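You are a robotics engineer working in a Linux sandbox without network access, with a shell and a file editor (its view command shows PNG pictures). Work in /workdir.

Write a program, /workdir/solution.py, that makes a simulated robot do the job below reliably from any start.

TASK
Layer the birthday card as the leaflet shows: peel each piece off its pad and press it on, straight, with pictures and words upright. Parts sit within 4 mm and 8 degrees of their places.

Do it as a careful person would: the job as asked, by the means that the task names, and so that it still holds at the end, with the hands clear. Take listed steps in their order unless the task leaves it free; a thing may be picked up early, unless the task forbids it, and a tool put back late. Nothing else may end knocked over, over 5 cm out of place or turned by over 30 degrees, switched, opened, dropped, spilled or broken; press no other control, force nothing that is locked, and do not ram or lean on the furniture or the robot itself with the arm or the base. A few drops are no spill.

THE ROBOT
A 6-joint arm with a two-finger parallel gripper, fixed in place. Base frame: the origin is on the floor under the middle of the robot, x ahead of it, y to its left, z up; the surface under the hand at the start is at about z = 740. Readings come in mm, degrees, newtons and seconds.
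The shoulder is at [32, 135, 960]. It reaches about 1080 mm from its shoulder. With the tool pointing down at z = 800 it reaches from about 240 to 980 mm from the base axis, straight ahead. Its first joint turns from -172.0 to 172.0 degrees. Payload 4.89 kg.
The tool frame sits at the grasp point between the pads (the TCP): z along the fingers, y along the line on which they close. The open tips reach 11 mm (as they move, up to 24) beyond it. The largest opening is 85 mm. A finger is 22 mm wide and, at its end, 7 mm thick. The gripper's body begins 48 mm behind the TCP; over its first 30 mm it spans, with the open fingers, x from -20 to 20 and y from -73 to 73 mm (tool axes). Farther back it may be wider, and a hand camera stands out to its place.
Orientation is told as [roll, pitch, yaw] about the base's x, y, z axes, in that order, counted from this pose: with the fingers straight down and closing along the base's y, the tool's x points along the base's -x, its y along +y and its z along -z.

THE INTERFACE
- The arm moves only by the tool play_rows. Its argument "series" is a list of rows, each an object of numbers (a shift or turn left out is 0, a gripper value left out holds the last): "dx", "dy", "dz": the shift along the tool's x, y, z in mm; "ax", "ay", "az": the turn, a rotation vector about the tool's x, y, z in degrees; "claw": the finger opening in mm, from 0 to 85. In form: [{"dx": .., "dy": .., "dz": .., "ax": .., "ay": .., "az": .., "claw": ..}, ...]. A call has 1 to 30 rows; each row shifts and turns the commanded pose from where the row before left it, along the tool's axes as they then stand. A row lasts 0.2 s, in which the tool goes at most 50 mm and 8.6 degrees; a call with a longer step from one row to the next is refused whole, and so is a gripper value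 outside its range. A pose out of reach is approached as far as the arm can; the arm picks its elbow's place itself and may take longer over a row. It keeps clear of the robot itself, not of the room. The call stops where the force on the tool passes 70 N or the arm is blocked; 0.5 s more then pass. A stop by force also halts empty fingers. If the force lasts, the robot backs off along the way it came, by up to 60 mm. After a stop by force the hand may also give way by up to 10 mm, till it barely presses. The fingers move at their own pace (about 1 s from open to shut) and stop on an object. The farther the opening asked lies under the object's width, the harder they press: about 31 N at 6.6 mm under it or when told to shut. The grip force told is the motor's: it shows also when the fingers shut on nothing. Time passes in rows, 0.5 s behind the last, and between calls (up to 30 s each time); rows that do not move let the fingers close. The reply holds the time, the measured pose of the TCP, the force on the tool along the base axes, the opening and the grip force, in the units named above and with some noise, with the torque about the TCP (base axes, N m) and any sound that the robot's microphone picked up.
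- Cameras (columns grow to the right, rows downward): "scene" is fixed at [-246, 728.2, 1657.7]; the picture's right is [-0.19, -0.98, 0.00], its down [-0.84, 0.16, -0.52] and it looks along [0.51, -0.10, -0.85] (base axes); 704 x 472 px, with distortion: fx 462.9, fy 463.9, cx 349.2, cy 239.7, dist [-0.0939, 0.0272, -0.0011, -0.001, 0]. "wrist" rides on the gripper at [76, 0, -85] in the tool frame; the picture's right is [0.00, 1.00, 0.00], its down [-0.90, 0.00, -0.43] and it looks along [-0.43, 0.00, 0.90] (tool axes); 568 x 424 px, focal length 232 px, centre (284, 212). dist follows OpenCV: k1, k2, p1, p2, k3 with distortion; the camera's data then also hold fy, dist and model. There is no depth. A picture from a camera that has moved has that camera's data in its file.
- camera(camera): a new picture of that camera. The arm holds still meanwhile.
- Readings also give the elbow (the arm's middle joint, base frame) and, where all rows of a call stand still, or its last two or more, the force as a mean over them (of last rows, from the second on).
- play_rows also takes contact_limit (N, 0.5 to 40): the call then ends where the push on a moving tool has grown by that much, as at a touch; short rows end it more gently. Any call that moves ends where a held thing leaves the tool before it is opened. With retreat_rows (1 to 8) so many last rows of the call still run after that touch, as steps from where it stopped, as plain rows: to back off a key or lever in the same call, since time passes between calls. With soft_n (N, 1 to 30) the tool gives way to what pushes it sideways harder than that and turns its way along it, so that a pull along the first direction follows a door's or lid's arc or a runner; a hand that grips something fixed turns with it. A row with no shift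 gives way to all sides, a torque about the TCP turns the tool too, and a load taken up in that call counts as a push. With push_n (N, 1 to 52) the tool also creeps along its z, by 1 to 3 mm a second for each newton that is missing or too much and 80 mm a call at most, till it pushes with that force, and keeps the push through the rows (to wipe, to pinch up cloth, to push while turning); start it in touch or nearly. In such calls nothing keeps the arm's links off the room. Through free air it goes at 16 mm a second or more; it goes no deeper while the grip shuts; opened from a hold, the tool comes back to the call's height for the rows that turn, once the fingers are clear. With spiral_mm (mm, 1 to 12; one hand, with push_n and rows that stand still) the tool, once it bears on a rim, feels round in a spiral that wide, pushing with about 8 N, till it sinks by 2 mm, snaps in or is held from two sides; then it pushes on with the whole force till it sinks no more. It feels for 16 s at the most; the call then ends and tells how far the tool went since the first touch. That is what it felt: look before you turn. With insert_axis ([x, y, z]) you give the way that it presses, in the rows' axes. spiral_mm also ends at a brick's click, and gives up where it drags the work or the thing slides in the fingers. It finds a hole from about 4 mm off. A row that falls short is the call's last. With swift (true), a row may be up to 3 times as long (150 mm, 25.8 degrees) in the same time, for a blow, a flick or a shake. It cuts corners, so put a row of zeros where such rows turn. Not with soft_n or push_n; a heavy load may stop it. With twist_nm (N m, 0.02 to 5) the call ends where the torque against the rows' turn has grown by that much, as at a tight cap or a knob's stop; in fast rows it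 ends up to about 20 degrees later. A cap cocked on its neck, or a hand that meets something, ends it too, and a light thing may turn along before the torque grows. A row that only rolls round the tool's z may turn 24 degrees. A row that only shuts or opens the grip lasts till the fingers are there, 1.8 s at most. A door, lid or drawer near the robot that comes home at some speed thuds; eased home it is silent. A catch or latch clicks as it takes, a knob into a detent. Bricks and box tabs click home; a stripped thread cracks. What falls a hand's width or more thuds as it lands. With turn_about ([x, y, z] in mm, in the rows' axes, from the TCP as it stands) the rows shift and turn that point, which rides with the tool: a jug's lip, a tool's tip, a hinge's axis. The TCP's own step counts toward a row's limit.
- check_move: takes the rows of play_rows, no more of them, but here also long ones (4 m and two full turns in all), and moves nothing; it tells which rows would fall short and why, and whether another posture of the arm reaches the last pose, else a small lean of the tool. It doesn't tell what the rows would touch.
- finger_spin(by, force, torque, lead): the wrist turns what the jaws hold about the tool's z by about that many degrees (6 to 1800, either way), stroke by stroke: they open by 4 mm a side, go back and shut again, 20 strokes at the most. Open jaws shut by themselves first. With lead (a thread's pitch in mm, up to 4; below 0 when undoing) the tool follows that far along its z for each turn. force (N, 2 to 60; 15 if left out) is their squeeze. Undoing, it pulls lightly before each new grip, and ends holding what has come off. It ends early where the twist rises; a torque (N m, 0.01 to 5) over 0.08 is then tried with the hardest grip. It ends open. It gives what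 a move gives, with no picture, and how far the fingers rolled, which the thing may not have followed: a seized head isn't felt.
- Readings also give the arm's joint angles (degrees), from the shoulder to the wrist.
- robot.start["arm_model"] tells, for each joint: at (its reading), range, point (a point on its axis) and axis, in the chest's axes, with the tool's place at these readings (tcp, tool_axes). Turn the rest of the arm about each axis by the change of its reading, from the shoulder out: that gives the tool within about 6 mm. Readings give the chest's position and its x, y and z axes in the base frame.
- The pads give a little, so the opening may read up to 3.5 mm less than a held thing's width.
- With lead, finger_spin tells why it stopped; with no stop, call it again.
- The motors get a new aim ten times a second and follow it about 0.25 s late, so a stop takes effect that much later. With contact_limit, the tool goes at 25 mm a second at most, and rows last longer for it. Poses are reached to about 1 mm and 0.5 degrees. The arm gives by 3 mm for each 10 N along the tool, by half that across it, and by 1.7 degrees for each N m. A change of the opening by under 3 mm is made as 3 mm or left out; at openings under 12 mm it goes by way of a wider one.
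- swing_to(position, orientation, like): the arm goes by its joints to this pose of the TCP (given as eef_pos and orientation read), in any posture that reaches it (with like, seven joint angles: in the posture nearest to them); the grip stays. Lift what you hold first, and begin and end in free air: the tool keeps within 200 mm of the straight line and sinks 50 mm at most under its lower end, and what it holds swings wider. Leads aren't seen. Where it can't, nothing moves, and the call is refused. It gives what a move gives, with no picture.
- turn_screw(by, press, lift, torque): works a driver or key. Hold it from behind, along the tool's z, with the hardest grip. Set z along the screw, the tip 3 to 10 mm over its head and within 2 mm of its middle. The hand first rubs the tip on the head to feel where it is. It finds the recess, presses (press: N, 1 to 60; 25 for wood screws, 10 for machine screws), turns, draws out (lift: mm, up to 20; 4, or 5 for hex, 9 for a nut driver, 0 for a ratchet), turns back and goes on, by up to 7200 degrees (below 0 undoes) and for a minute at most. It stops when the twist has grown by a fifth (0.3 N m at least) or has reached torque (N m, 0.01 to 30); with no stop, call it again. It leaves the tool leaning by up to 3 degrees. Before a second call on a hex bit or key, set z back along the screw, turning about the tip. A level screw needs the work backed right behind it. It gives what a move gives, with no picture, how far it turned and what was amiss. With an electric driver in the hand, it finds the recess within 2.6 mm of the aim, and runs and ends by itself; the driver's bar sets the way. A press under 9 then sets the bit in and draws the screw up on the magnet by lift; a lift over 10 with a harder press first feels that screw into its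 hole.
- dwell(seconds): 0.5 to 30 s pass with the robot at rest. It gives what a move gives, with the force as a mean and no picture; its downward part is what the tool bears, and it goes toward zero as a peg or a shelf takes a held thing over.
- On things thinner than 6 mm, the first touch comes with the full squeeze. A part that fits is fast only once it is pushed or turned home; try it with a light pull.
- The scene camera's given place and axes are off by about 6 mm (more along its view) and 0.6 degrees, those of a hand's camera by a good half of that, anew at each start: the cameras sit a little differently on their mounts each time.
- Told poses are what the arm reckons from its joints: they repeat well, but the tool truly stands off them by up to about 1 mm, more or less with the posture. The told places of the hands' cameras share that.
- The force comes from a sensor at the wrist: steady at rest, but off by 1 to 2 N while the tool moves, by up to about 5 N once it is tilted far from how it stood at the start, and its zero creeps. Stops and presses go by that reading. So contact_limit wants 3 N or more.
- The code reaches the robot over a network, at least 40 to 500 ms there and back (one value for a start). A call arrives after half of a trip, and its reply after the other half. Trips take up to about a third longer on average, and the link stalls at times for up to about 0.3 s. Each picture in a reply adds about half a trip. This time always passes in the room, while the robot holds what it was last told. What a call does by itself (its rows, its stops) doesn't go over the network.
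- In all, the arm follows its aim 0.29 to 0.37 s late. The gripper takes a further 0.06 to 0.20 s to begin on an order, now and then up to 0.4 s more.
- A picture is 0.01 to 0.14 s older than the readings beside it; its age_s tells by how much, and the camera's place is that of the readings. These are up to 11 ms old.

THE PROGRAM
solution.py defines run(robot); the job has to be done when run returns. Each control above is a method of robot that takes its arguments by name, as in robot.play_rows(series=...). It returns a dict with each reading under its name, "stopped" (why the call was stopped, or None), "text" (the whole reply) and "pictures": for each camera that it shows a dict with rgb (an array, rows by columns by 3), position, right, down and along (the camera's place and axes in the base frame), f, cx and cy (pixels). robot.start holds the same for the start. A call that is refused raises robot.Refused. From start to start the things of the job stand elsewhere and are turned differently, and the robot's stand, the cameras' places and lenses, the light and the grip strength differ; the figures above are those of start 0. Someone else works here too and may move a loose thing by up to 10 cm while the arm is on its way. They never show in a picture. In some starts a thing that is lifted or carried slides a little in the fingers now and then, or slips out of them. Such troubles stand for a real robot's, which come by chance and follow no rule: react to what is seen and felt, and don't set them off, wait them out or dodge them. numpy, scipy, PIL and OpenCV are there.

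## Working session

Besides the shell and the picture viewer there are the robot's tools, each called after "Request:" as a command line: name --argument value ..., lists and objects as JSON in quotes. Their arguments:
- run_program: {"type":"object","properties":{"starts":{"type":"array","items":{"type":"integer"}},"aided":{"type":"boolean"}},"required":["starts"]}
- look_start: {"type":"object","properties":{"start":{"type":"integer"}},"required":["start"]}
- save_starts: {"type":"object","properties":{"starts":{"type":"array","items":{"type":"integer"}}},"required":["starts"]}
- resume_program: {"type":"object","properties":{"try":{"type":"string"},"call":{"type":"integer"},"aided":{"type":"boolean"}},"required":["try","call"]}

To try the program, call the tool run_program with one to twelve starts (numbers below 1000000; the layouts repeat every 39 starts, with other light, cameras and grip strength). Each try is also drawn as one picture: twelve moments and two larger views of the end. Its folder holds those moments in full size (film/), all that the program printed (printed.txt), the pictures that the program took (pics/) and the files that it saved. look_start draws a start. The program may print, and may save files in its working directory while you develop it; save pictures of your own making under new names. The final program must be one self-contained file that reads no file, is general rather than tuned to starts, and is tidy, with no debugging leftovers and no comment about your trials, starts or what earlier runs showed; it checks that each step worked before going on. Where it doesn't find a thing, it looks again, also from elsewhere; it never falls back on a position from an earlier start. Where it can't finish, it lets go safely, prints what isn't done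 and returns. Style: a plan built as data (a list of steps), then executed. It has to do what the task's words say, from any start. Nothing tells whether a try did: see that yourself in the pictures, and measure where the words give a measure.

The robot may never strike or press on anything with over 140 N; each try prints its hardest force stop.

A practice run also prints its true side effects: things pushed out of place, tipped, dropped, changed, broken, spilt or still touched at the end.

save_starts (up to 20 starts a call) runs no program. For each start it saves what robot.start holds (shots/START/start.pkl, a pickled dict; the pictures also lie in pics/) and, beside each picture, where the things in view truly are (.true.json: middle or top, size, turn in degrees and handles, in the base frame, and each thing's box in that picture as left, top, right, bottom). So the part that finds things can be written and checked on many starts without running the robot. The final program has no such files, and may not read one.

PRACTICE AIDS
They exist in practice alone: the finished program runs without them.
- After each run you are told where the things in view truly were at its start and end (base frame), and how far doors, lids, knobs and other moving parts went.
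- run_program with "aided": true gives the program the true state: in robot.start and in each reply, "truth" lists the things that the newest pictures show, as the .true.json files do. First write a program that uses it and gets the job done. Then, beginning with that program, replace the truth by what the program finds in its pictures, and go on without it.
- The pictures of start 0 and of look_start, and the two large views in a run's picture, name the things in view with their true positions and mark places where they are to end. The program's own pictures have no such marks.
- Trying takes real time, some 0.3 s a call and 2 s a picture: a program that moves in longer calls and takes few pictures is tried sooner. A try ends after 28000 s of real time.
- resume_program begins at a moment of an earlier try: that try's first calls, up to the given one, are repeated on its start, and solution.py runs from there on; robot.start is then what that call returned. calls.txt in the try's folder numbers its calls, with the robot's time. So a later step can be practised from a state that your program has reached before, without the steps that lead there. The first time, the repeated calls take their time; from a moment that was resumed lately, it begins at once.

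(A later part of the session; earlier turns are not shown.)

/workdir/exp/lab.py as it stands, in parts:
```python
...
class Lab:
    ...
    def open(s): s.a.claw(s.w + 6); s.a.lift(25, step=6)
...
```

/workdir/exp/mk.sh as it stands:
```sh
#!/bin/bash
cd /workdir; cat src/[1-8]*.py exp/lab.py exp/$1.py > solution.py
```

```bash
cd /workdir && cat exp/lab.py && cat src/91_test.py && for s in 3037 3040; do echo == $s; tail -25 runs/090_start$s/printed.txt; sed -n '418,432p' runs/090_start$s/calls.txt | cut -c1-200; done
```

```text
# ---- lab harness (practice only, needs aided)
import pickle
def fmt(x):
    if isinstance(x, (float, np.floating)): return '%.2f' % x if abs(x) < 1 else '%.1f' % x
    if isinstance(x, (list, tuple, np.ndarray)): return '[' + ' '.join(fmt(y) for y in x) + ']'
    return str(x)
def P(*a): print(' '.join(fmt(x) for x in a))
class Lab:
    def __init__(s, robot):
        s.r = robot; s.a = Arm(robot); s.n = 0; s.T = None
    def begin(s, claw=70):
        s.a.lift(40, claw=claw); s.pic()
        b = s.t('board'); s.yaw = b['yaw']; s.card = Pose(Pose(np.array(b['centre']), b['yaw']).world([0, -55, 9.0]), b['yaw'])
    def pic(s, name=None):
        r = s.r.camera(camera='wrist'); s.T = r.get('truth'); s.a.reading = {**s.a.reading, 'truth': s.T}
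        if name: pickle.dump(dict(pic=r['pictures']['wrist'], truth=s.T), open(f'{s.n:03d}_{name}.pkl', 'wb')); s.n += 1
        return r['pictures']['wrist']
    def t(s, name, near=None):
        T = [t for t in (s.a.reading.get('truth') or s.T) if name in t['name']]
        near = s.a.at if near is None else s.card.world(near)
        return min(T, key=lambda t: distance(t['centre'], near)) if T else None
    def rel(s, name, near=None):
        t = s.t(name, near)
        return t and '%s(%.0f %.0f z%d y%.0f t%d)' % (name[:6], *s.card.local(t['centre'])[:2], t['foot_top_z'][0] - 761, wrap(t['yaw'] - s.yaw), t['tilt'])
    def F(s): return np.array(s.a.reading.get('mean force', s.a.reading['contact_force'])) @ s.card.axes
    def tcp(s): return s.card.local(s.a.measured()[0]) - tip_reach(s.a.reading['opening']) * UP
    def over(s, xy, z=120, yaw=0, claw=70):
        s.a.move(s.card.world([*xy, z]), turn(UP, s.yaw + yaw) @ FINGERS_DOWN, claw=claw, rest=1)
    def grab(s, name, near, width, tips, gturn=0, room=10):
        """tips: height of the fingertips over the card's face"""
        t = s.t(name, near); a = s.a; s.w = width
        at = np.r_[t['centre'][:2], 761.3 + tips + tip_reach(width)]; R = turn(UP, s.yaw + wrap(t['yaw'] - s.yaw, 180) + gturn) @ FINGERS_DOWN
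        a.move(at + 25 * UP, R, claw=width + room, rest=2); a.move(at + 6 * UP, step=8); a.move(at, step=2.5, rest=1); a.settle(at)
        a.claw(width + 3, width - 3)
    def open(s): s.a.claw(s.w + 6); s.a.lift(25, step=6)
    def down(s, xy, tips, yaw=None):
        a = s.a; at = s.card.world([*xy, 0.3 + tips + tip_reach(s.w)]); R = None if yaw is None else turn(UP, s.yaw + yaw) @ FINGERS_DOWN
        a.move(np.r_[at[:2], a.at[2]], R, step=20, rest=1); a.move(at + 4 * UP, step=5, rest=1); a.move(at, step=1.5, rest=1); a.settle(at)
    def press(s, xy, top, force=9.0, rest=5):
        a = s.a; at = s.card.world([*xy, top + tip_reach(5)])
        a.move(at + 20 * UP, claw=5, rest=3); a.move(at + 4 * UP, step=3, rest=3); idle = a.push(); e = a.feel(at[2])
        a.lift(-force * GIVE_PER_NEWTON, step=1.0, rest=rest); f = a.push() - idle
        a.move([*a.at[:2], at[2] + e + 1.6], step=1.5, rest=1); a.move(a.at + s.card.axes @ [3, 0, .3], step=1); a.lift(22, step=5)
        return f
    def look(L, xy): L.over(xy, 150); L.pic()
    def where(L, name, xy): t = L.t(name, xy); return L.card.local(t['centre'])[:2], t['foot_top_z'][0] - 761
    def lifttest(L):
        a = L.a; at = a.at.copy(); a.lift(4.5, step=2, rest=2); t = L.t('blank'); b = t['foot_top_z'][1] > 762
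        a.move(at + UP, step=2, rest=1); return b
    def test(L, tag, name, xy, w, under='blank', way=(1, 0), above=0.7, gturn=0, shear=True):
        a = L.a; L.look(xy); xy, z = L.where(name, xy)
        L.grab(name, xy, w, z + above, gturn); s0 = L.rel(name); u0 = L.rel(under); f0 = L.F()
        at = a.at.copy(); a.lift(4.5, step=2, rest=2)
        bonded = L.t('blank')['foot_top_z'][1] > 762
        P(tag, 'BONDED' if bonded else 'free', s0, u0, f0, '->', L.rel(name), L.rel(under))
        if bonded:
            a.move(at, step=2, rest=2); a.settle(at); fs = []
            if not shear: return bonded
            for i in range(10):
                a.move(a.at + L.card.axes @ [.8 * way[0], .8 * way[1], 0], rest=2); fs.append(L.F()[:2] @ way)
            a.lift(4.5, step=2, rest=2); P('   shear', fs, L.rel(name), L.rel(under), L.rel('blank'))
        a.lift(20, step=5)
        return bonded
    def fetch(L, name, xy, w, tips=0.5, gturn=0): L.look(xy); L.grab(name, xy, w, tips, gturn); L.a.lift(24, step=5)
    def drop(L, xy, z=24): L.a.move(L.card.world([*xy, z + tip_reach(L.w)]), step=20, rest=1); L.a.claw(L.w + 8)
    def on_card(L):
        T = L.a.reading.get('truth') or L.T; c = [t for t in T if 'blank' in t['name']][0]
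        return [(t['name'][:6], int(round(np.linalg.norm(np.subtract(t['centre'], c['centre'])))), t['tilt']) for t in T if t['name'].split()[-1] not in ('board', 'leaflet')]
    def tilttest(L, xy=(-56, 12)):
        a = L.a; L.over((0, 0), 150); L.pic('flat'); P('flat', L.on_card())
        t = L.t('floral', xy); at = np.r_[t['centre'][:2], 761.3 + 0.7 + tip_reach(56)]; R = turn(UP, t['yaw']) @ FINGERS_DOWN
        a.move(at + 30 * UP, R, claw=62, rest=2); a.move(at + 8 * UP, step=8); a.move(at, step=2.5, rest=1); a.settle(at); a.claw(59, 53)
        a.lift(5, step=2, rest=1); a.lift(150, step=15, rest=1); L.pic('up'); P('up', L.rel('blank'))
        a.move(a.at, turn(L.card.axes[:, 0], 75) @ a.axes, rest=5); L.pic('tilt'); P('tilt', L.on_card())
        L.r.play_rows(series=[{'dz': d} for d in (25, -25, 0, 25, -25, 0)] + [{'dy': d} for d in (30, -30, 0, 30, -30, 0, 0, 0)]); L.pic('shaken'); P('shaken', L.on_card())
    def take(L, name, xy, w, above=1.4, gturn=0):
        a = L.a; L.look(xy); t = L.t(name, xy); xy, z = L.where(name, xy); L.w = w
        at = np.r_[t['centre'][:2], 761.3 + z + above + tip_reach(w)]; R = turn(UP, L.yaw + gturn + (wrap(t['yaw'] - L.yaw, 180) if name != 'rose' else 0)) @ FINGERS_DOWN
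        a.move(at + 25 * UP, R, claw=w + 8, rest=2); a.move(at, step=3, rest=1); a.settle(at); a.claw(w + 3, w - 3)
        if z < 2: a.move(a.at + L.card.axes @ [-5 * np.sign(xy[0] + .1), 0, 0], step=1.5)
        a.lift(24, step=5)
    def touch(L, xy, above=1.4, yaw=None):
        a = L.a; at = L.card.world([*xy, 0.3 + above + tip_reach(L.w)]); R = None if yaw is None else turn(UP, L.yaw + yaw) @ FINGERS_DOWN
        a.move(np.r_[at[:2], a.at[2]], R, step=20, rest=1); a.move(at + 5 * UP, step=5, rest=3); L.idle = L.F(); a.settle(np.r_[at[:2], a.measured()[0][2]])
        return a.feel(at[2])
    def exact(L, at, R):
        a = L.a
        for _ in range(4):
            m, Rm = a.measured(); lack = at - m
            if np.linalg.norm(lack) < .45: break
            aim = a.at + lack; a.move(aim, R @ Rm.T @ a.axes if np.linalg.norm(lack) > 3 else None, rest=1); a.at = aim
        a.at, a.axes = at.copy(), R
    def slidetest(L, items):
        a = L.a; rel = lambda: [L.where(n, xy)[0] - L.where('blank', (0, 0))[0] for n, xy in items]
        L.look((0, -20)); before = rel(); c0 = L.where('blank', (0, 0))[0]
        t = L.t('floral', (0, 12)); at = np.r_[t['centre'][:2], 761.3 + 0.7 + tip_reach(56)]; R = turn(UP, t['yaw']) @ FINGERS_DOWN
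        a.move(at + 30 * UP, R, claw=62, rest=2); a.move(at, step=3, rest=1); a.settle(at); a.claw(59, 53)
        a.lift(-1.5, step=1, rest=3); a.lift(5.5, step=1.5, rest=2)
        for k in range(5):
            if L.t('blank')['foot_top_z'][1] > 762: break
            a.move(at - 2 * UP, step=1.5, rest=3); a.lift(6, step=1.5, rest=2)
        else: raise SystemExit('handle does not stick')
        a.move(at + L.card.axes @ [0, -60, 130], step=8)
        ok = L.t('blank')['centre'][2] > 800
        a.move(a.at, turn(L.card.axes[:, 0], -55) @ R, rest=2); a.move(a.at, R)
        a.move(at + 6 * UP, R, step=10, rest=2)
        for k in range(14):
            t = L.t('blank'); c = L.where('blank', (0, 0))[0]
            if t['foot_top_z'][1] <= 761: break
            jig = np.random.uniform(-.5, .5, 3) * (k > 1)
            aim = np.r_[(a.at - L.card.axes @ [*(c * .8 + jig[:2]), 0])[:2], at[2] + (4 if k == 0 else -.4)]
            a.move(aim, turn(UP, jig[2] - .7 * wrap(t['yaw'] - L.yaw)) @ a.axes, step=2, rest=1); a.at = aim
        a.claw(62); a.lift(25, step=6)
        L.look((0, -20)); after = rel()
        if not ok: L.press((0, 12), 12); return L.slidetest(items)
        return ['held' if np.linalg.norm(p - q) < 3 else 'LOOSE%d' % np.linalg.norm(p - q) for p, q in zip(before, after)], L.rel('blank')
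    def bear(L, force):
        a = L.a
        for _ in range(4):
            lack = force - (L.F() - L.idle)[2]
            if lack < .8: break
            a.lift(-lack * .42, step=1, rest=4)
    def retake(L, xy, tips=1.4):
        """rose, wherever it lies on the card; leaves it gripped along y"""
        a = L.a; L.look(xy); p, z = L.where('rose', xy)
        if L.t('rose', xy)['tilt'] > 20: return False
        if z < 2 and p[1] > -38:
            at = L.card.world([p[0], p[1] - 5, .3 + 1.4 + tip_reach(19.5)]); R = turn(UP, L.yaw + 90) @ FINGERS_DOWN; L.w = 19.5
            a.move(at + 25 * UP, R, claw=28, rest=2); a.move(at, step=3, rest=1); a.claw(22.5, 16.5)
            a.move(at + L.card.axes @ [0, -20, .8], step=4); L.open()
        L.take('rose', xy, 19.5, tips); return True
    def toppress(L, xy, force, claw=5, top=9, off=(0, 0), exit='up', rest=4, lean=0, up=1.5):
        a = L.a; p = L.where('rose', xy)[0]; R = turn(UP, L.yaw) @ turn([0, 1, 0], lean) @ FINGERS_DOWN
        at = L.card.world([*(p + off), top + .3]) - R[:, 2] * tip_reach(claw)
        a.move(at + 12 * UP, R, claw=claw, rest=4); a.move(at + 2.5 * UP, step=3, rest=3); L.idle = L.F(); a.settle(np.r_[at[:2], a.measured()[0][2]])
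        for i in range(20):
            f = (L.F() - L.idle)[2]
            if f > force - .6: break
            aim = a.at - UP * (min(1.0, force * .3) if f < 1 else (force - f) * .42); a.move(aim, step=1, rest=rest); a.at = aim
        out = [L.F() - L.idle, L.tcp()[2]]; z = a.measured()[0][2]
        a.move([*a.at[:2], z + 1.8], step=up, rest=1)
        if exit == 'side': a.move(a.at + L.card.axes @ [3, 0, .3], step=1)
        a.lift(10, step=3, rest=1)
        if L.where('rose', xy)[1] > 1:
            out.append('CLING')
        return out
    def go(L, *ways):
        a = L.a; rows = []
        for at, sp, rs in ways:
            rows += a.rows(at, a.axes, sp, 8) + [{'dz': 0}] * rs; a.at = at
        for i in range(0, len(rows), 30): a.reading = L.r.play_rows(series=rows[i:i + 30])
        if a.reading['stopped']: a.at, a.axes = a.measured()
    def shear(L, name, xy, half, way, z, n=11, step=.5):
        """claw 5; push along card x"""
        a = L.a; p = L.where(name, xy)[0]; W = lambda x, z: L.card.world([x, p[1], z + .5 + tip_reach(5)]); x = p[0] - way * (half + 11 + 2.5)
        a.move(W(x, 22), turn(UP, L.yaw) @ FINGERS_DOWN, rest=1); L.go((W(x, z + 1.3), 5, 3)); f0 = L.F(); fs = []
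        for i in range(n):
            L.go((W(x + way * (3.0 + step * i), z + 1.3), 1.0, 2)); fs.append(-way * (L.F() - f0)[0])
        L.go((W(x, z + 1.3), 3, 0), (W(x, 22), 8, 1))
        return fs
    def top(L, name, xy, top, force, rest=6, up=1.9):
        a = L.a; p = L.where(name, xy)[0]; W = lambda z: L.card.world([*p, z + .5 + tip_reach(5)])
        a.move(W(22), turn(UP, L.yaw) @ FINGERS_DOWN, rest=3); f0 = L.F()
        L.go((W(top + 3), 6, 0), (W(top - force * .46), 1.0, rest)); f = L.F() - f0
        L.go((W(top + 2), up, 0), (W(22), 6, 1))
        return f
TILT = False
def report(job, tag):
    r = DEBUG['robot']; r.tag = tag; job.look(job.card.at, job.card.yaw + 90, 200, 70)
    T = r.truth; c = [t for t in T if 'blank' in t['name']][0]; C = Pose(np.array(c['centre']), c['yaw']); out = []; worst = [0, 0]
    for i, p in enumerate(job.parts):
        if INJECT and i not in INJECT.get('only', [i]) or p.stage == 0 and job.parts[i - 1].stage == 0: continue
        t = true_of(p, C.world(p.place))
        if not t: out.append((str(p), None)); continue
        e = distance(t['centre'], C.world(p.place)); y = abs(wrap(t['yaw'] - c['yaw'], p.front.symmetry or 72)); z = t['foot_top_z'][0] - c['foot_top_z'][1] - p.place[2] + p.kind.face
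        worst = [max(worst[0], e), max(worst[1], y)]
        if e > 3 or y > 5 or t['tilt'] > 2 or abs(z) > 1.1: out.append((str(p), e, y, t['tilt'], z))
    log('END', 'worst', worst, 'card tilt', c['tilt'], out)
def after(job):
    r = DEBUG['robot']; a = job.arm
    if not r.truth: return
    report(job, 'end')
    if not TILT or any(p.stage < 2 for p in job.parts): return
    def rel():
        c = [t for t in r.truth if 'blank' in t['name']][0]
        return c['tilt'], sum(1 for t in r.truth if t['name'].split()[-1] not in ('board', 'leaflet', 'blank')), [t['name'] for t in r.truth if t['name'].split()[-1] not in ('board', 'leaflet') and abs(t['tilt'] - c['tilt']) > 3]
    at = job.parts[0].pose.at + (tip_reach(56) - 3.2) * UP; R = job.card.axes @ FINGERS_DOWN
    job.travel(at + 30 * UP, R, claw=62); a.move(at, step=3, rest=1); a.settle(at); a.claw(59, 53)
    a.lift(5, step=2); a.lift(150, step=15); r.tag = 'up'; job.view()
    a.move(a.at, turn(job.card.axes[:, 0], 75) @ a.axes, rest=8); log('TILT', *rel())
== 3037
press_11 MOVED 2.1 0.60
The card is finished.
end END worst [1.7 2.0] card tilt 0 []
up TILT 0 14 [floral mat dandelion tile yellow butterfly topper]
418 586.8 s play_rows
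419 586.9 s camera
420 588.7 s play_rows
421 588.8 s camera
422 590.7 s play_rows
423 594.0 s play_rows
424 594.1 s camera
425 597.5 s play_rows
426 600.6 s play_rows
427 601.6 s play_rows
428 602.8 s play_rows
429 604.0 s play_rows
430 605.4 s play_rows
431 606.7 s play_rows
432 609.6 s play_rows
== 3040
carry failed on the floral mat for (0, 12): it slipped out of the fingers
press_11 MOVED 2.1 0.60
The card is finished.
end END worst [1.4 2.0] card tilt 0 []
up TILT 0 14 [floral mat dandelion tile yellow butterfly topper]
418 605.2 s play_rows
419 605.2 s camera
420 608.7 s play_rows
421 608.8 s camera
422 610.5 s play_rows
423 610.6 s camera
424 612.4 s play_rows
425 615.7 s play_rows
426 615.8 s camera
427 619.1 s play_rows
428 622.2 s play_rows
429 623.3 s play_rows
430 624.4 s play_rows
431 625.5 s play_rows
432 626.6 s play_rows
```

```bash
cd /workdir && exp/mk.sh e34 && python -c "import ast;ast.parse(open('solution.py').read())" && echo ok
```

```text
ok
```

Request:
resume_program --try "090_start3037" --call 424 --aided true

```text
start 3037: the program ran to its end; ended at 693 s after 61 calls; force stops 0; side effects: none; picture: runs/091_start3037/film.png
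truly, at the start (base frame, mm): floral mat middle [110.0, 753.0, 766.0], turned -45.0 degrees; dandelion tile middle [180.0, 824.0, 766.0], turned -45.0 degrees; floral mat middle [52.0, 811.0, 766.0], turned -45.0 degrees; dandelion tile middle [122.0, 882.0, 766.0], turned -45.0 degrees; floral mat middle [-6.0, 869.0, 766.0], turned -45.0 degrees; dandelion tile middle [64.0, 940.0, 766.0], turned -45.0 degrees; mug topper middle [484.0, 520.0, 766.0], turned -45.0 degrees; purple butterfly topper middle [428.0, 576.0, 766.0], turned -45.0 degrees; yellow butterfly topper middle [541.0, 463.0, 766.0], turned -45.0 degrees; champagne foil strip middle [293.0, 795.0, 766.0], turned -45.0 degrees; sentiment strip middle [400.0, 689.0, 766.0], turned -45.0 degrees; paper rose middle [357.0, 506.0, 769.0], turned -45.0 degrees; paper rose middle [400.0, 463.0, 769.0], turned -45.0 degrees; resin bow middle [456.0, 407.0, 768.0], turned -45.0 degrees; penciled card blank middle [244.0, 640.0, 760.0], turned -45.0 degrees; card making board middle [283.0, 679.0, 752.0], turned -45.0 degrees
truly, at the end (base frame, mm): floral mat middle [289.0, 605.0, 763.0], turned -45.0 degrees; dandelion tile middle [290.0, 606.0, 767.0], turned -45.0 degrees; floral mat middle [251.0, 649.0, 763.0], turned -46.0 degrees; dandelion tile middle [252.0, 648.0, 767.0], turned -46.0 degrees; floral mat middle [209.0, 685.0, 763.0], turned -47.0 degrees; dandelion tile middle [210.0, 684.0, 767.0], turned -47.0 degrees; mug topper middle [252.0, 649.0, 771.0], turned -47.0 degrees; purple butterfly topper middle [205.0, 681.0, 771.0], turned -46.0 degrees; yellow butterfly topper middle [285.0, 602.0, 771.0], turned -45.0 degrees; champagne foil strip middle [214.0, 611.0, 763.0],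 turned -46.0 degrees; sentiment strip middle [214.0, 612.0, 767.0], turned -46.0 degrees; paper rose middle [164.0, 662.0, 765.0], turned -47.0 degrees; paper rose middle [264.0, 559.0, 765.0], turned -47.0 degrees; resin bow middle [280.0, 676.0, 765.0], turned -45.0 degrees; card making board middle [283.0, 679.0, 752.0], turned -45.0 degrees; penciled card blank middle [244.0, 640.0, 760.0], turned -46.0 degrees
floral [-56 12] -1 1.7:0.2(-0,0) 1.7:0.2(-0,0) 1.8:0.2(-0,0) 1.8:0.2(-0,0) 3.0:0.8(-0,0) 3.0:0.7(-0,0) 3.0:0.8(-0,0) 3.8:1.0(1,0) 3.7:0.9(1,0) 3.7:0.9(1,0) 4.1:2.8(1,0) 4.1:3.1(1,0) 4.1:3.1(1,0) 4.2:5.5(1,0) 4.3:5.4(1,0) 4.5:5.4(1,0) 5.9:0.7(4,0) 5.9:0.0(4,0) 6.7:0.2(4,0) 7.4:0.1(5,0) 7.4:0.1(5,0) 7.4:0.1(5,0) 8.0:0.1(5,0) 8.0:0.1(5,0) 8.0:0.1(5,0) 8.9:0.3(6,0)
floral [56 12] -1 -0.1:-0.1(-0,0) -0.1:-0.1(-0,0) 0.4:-0.1(-0,0) 1.3:-0.1(-0,0) 1.3:-0.2(-0,0) 1.3:-0.1(-0,0) 1.3:-0.1(-0,0) 2.8:-0.1(-0,0) 2.8:-0.1(-0,0) 2.8:-0.1(-0,0) 2.8:-0.1(-0,0) 3.5:0.4(-0,0) 3.5:0.5(-0,0) 3.8:0.3(1,1) 3.8:0.3(1,1) 4.0:1.3(1,1) 4.3:2.2(1,1) 4.3:2.8(1,1) 4.7:4.9(1,0) 4.7:4.7(1,0) 4.7:4.6(1,0) 4.7:4.6(1,0) 7.1:-0.0(4,0) 7.1:-0.0(4,0) 7.1:0.0(4,0) 7.1:0.0(4,0)
```

Request:
resume_program --try "090_start3040" --call 426 --aided true

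```text
start 3040: the program ran to its end; ended at 715 s after 61 calls; force stops 0; side effects: none; picture: runs/092_start3040/film.png
truly, at the start (base frame, mm): floral mat middle [560.0, 505.0, 766.0], turned -90.0 degrees; dandelion tile middle [660.0, 505.0, 766.0], turned -90.0 degrees; floral mat middle [560.0, 587.0, 766.0], turned -90.0 degrees; dandelion tile middle [660.0, 587.0, 766.0], turned -90.0 degrees; floral mat middle [560.0, 669.0, 766.0], turned -90.0 degrees; dandelion tile middle [660.0, 669.0, 766.0], turned -90.0 degrees; mug topper middle [660.0, 75.0, 766.0], turned -90.0 degrees; purple butterfly topper middle [660.0, 155.0, 766.0], turned -90.0 degrees; yellow butterfly topper middle [660.0, -5.0, 766.0], turned -90.0 degrees; champagne foil strip middle [720.0, 405.0, 766.0], turned -90.0 degrees; sentiment strip middle [720.0, 255.0, 766.0], turned -90.0 degrees; paper rose middle [560.0, 155.0, 769.0], turned -90.0 degrees; paper rose middle [560.0, 95.0, 769.0], turned -90.0 degrees; resin bow middle [560.0, 15.0, 768.0], turned -90.0 degrees; penciled card blank middle [575.0, 330.0, 760.0], turned -90.0 degrees; card making board middle [630.0, 330.0, 752.0], turned -90.0 degrees
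truly, at the end (base frame, mm): floral mat middle [580.0, 273.0, 763.0], turned -90.0 degrees; dandelion tile middle [580.0, 274.0, 767.0], turned -90.0 degrees; floral mat middle [587.0, 330.0, 763.0], turned -91.0 degrees; dandelion tile middle [588.0, 330.0, 767.0], turned -91.0 degrees; floral mat middle [583.0, 386.0, 763.0], turned -91.0 degrees; dandelion tile middle [583.0, 386.0, 767.0], turned -91.0 degrees; mug topper middle [587.0, 330.0, 771.0], turned -92.0 degrees; purple butterfly topper middle [577.0, 385.0, 771.0], turned -93.0 degrees; yellow butterfly topper middle [575.0, 274.0, 771.0], turned -89.0 degrees; champagne foil strip middle [534.0, 330.0, 763.0], turned -91.0 degrees; sentiment strip middle [534.0, 330.0, 767.0], turned -91.0 degrees; paper rose middle [535.0, 404.0, 765.0], turned -91.0 degrees; paper rose middle [533.0, 258.0, 765.0], turned -92.0 degrees; resin bow middle [627.0, 330.0, 765.0], turned -91.0 degrees; card making board middle [630.0, 330.0, 752.0], turned -90.0 degrees; penciled card blank middle [575.0, 330.0, 760.0], turned -91.0 degrees
floral [-56 12] -1 1.3:0.1(-0,-0) 1.9:0.1(-0,-0) 1.9:0.1(-0,-0) 1.9:0.1(-0,-0) 2.9:0.3(-0,1) 2.9:0.1(-0,1) 3.0:2.7(1,1) 3.3:3.9(1,1) 3.3:3.8(1,-0) 3.3:4.1(1,1) 5.4:0.3(3,-0) 5.4:0.2(3,-0) 5.4:0.2(3,-0) 6.9:0.3(5,-0) 7.0:0.3(5,-0) 7.0:0.3(5,-0) 7.8:0.4(5,-0) 8.0:0.5(6,-0) 8.0:0.5(6,-0) 8.0:0.5(6,-0) 8.8:0.3(7,-0) 8.8:0.3(7,-0) 9.8:2.8(7,-0) 9.8:2.9(7,-0) 9.8:2.9(7,-0) 9.8:3.0(7,-0)
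floral [56 12] -1 1.7:-0.1(-0,-0) 1.7:-0.0(-0,-0) 2.7:0.4(-0,-0) 2.7:0.4(-0,-0) 3.2:0.5(1,1) 3.6:1.3(1,1) 3.6:1.3(1,1) 3.9:3.8(1,1) 3.9:4.1(1,1) 4.0:4.1(1,1) 4.0:4.0(1,1) 4.0:4.4(1,1) 6.7:-0.1(4,-0) 6.7:-0.0(4,-0) 6.7:-0.0(4,-0) 7.2:1.2(5,-0) 7.2:1.3(5,-0) 8.8:0.1(6,-0) 8.8:0.1(6,-0) 8.8:0.1(6,-0) 9.7:0.3(7,-0) 10.1:0.2(8,-0) 10.1:0.2(8,-0) 10.1:0.1(8,-0) 10.8:0.2(8,-0) 10.8:0.3(8,-0)
```

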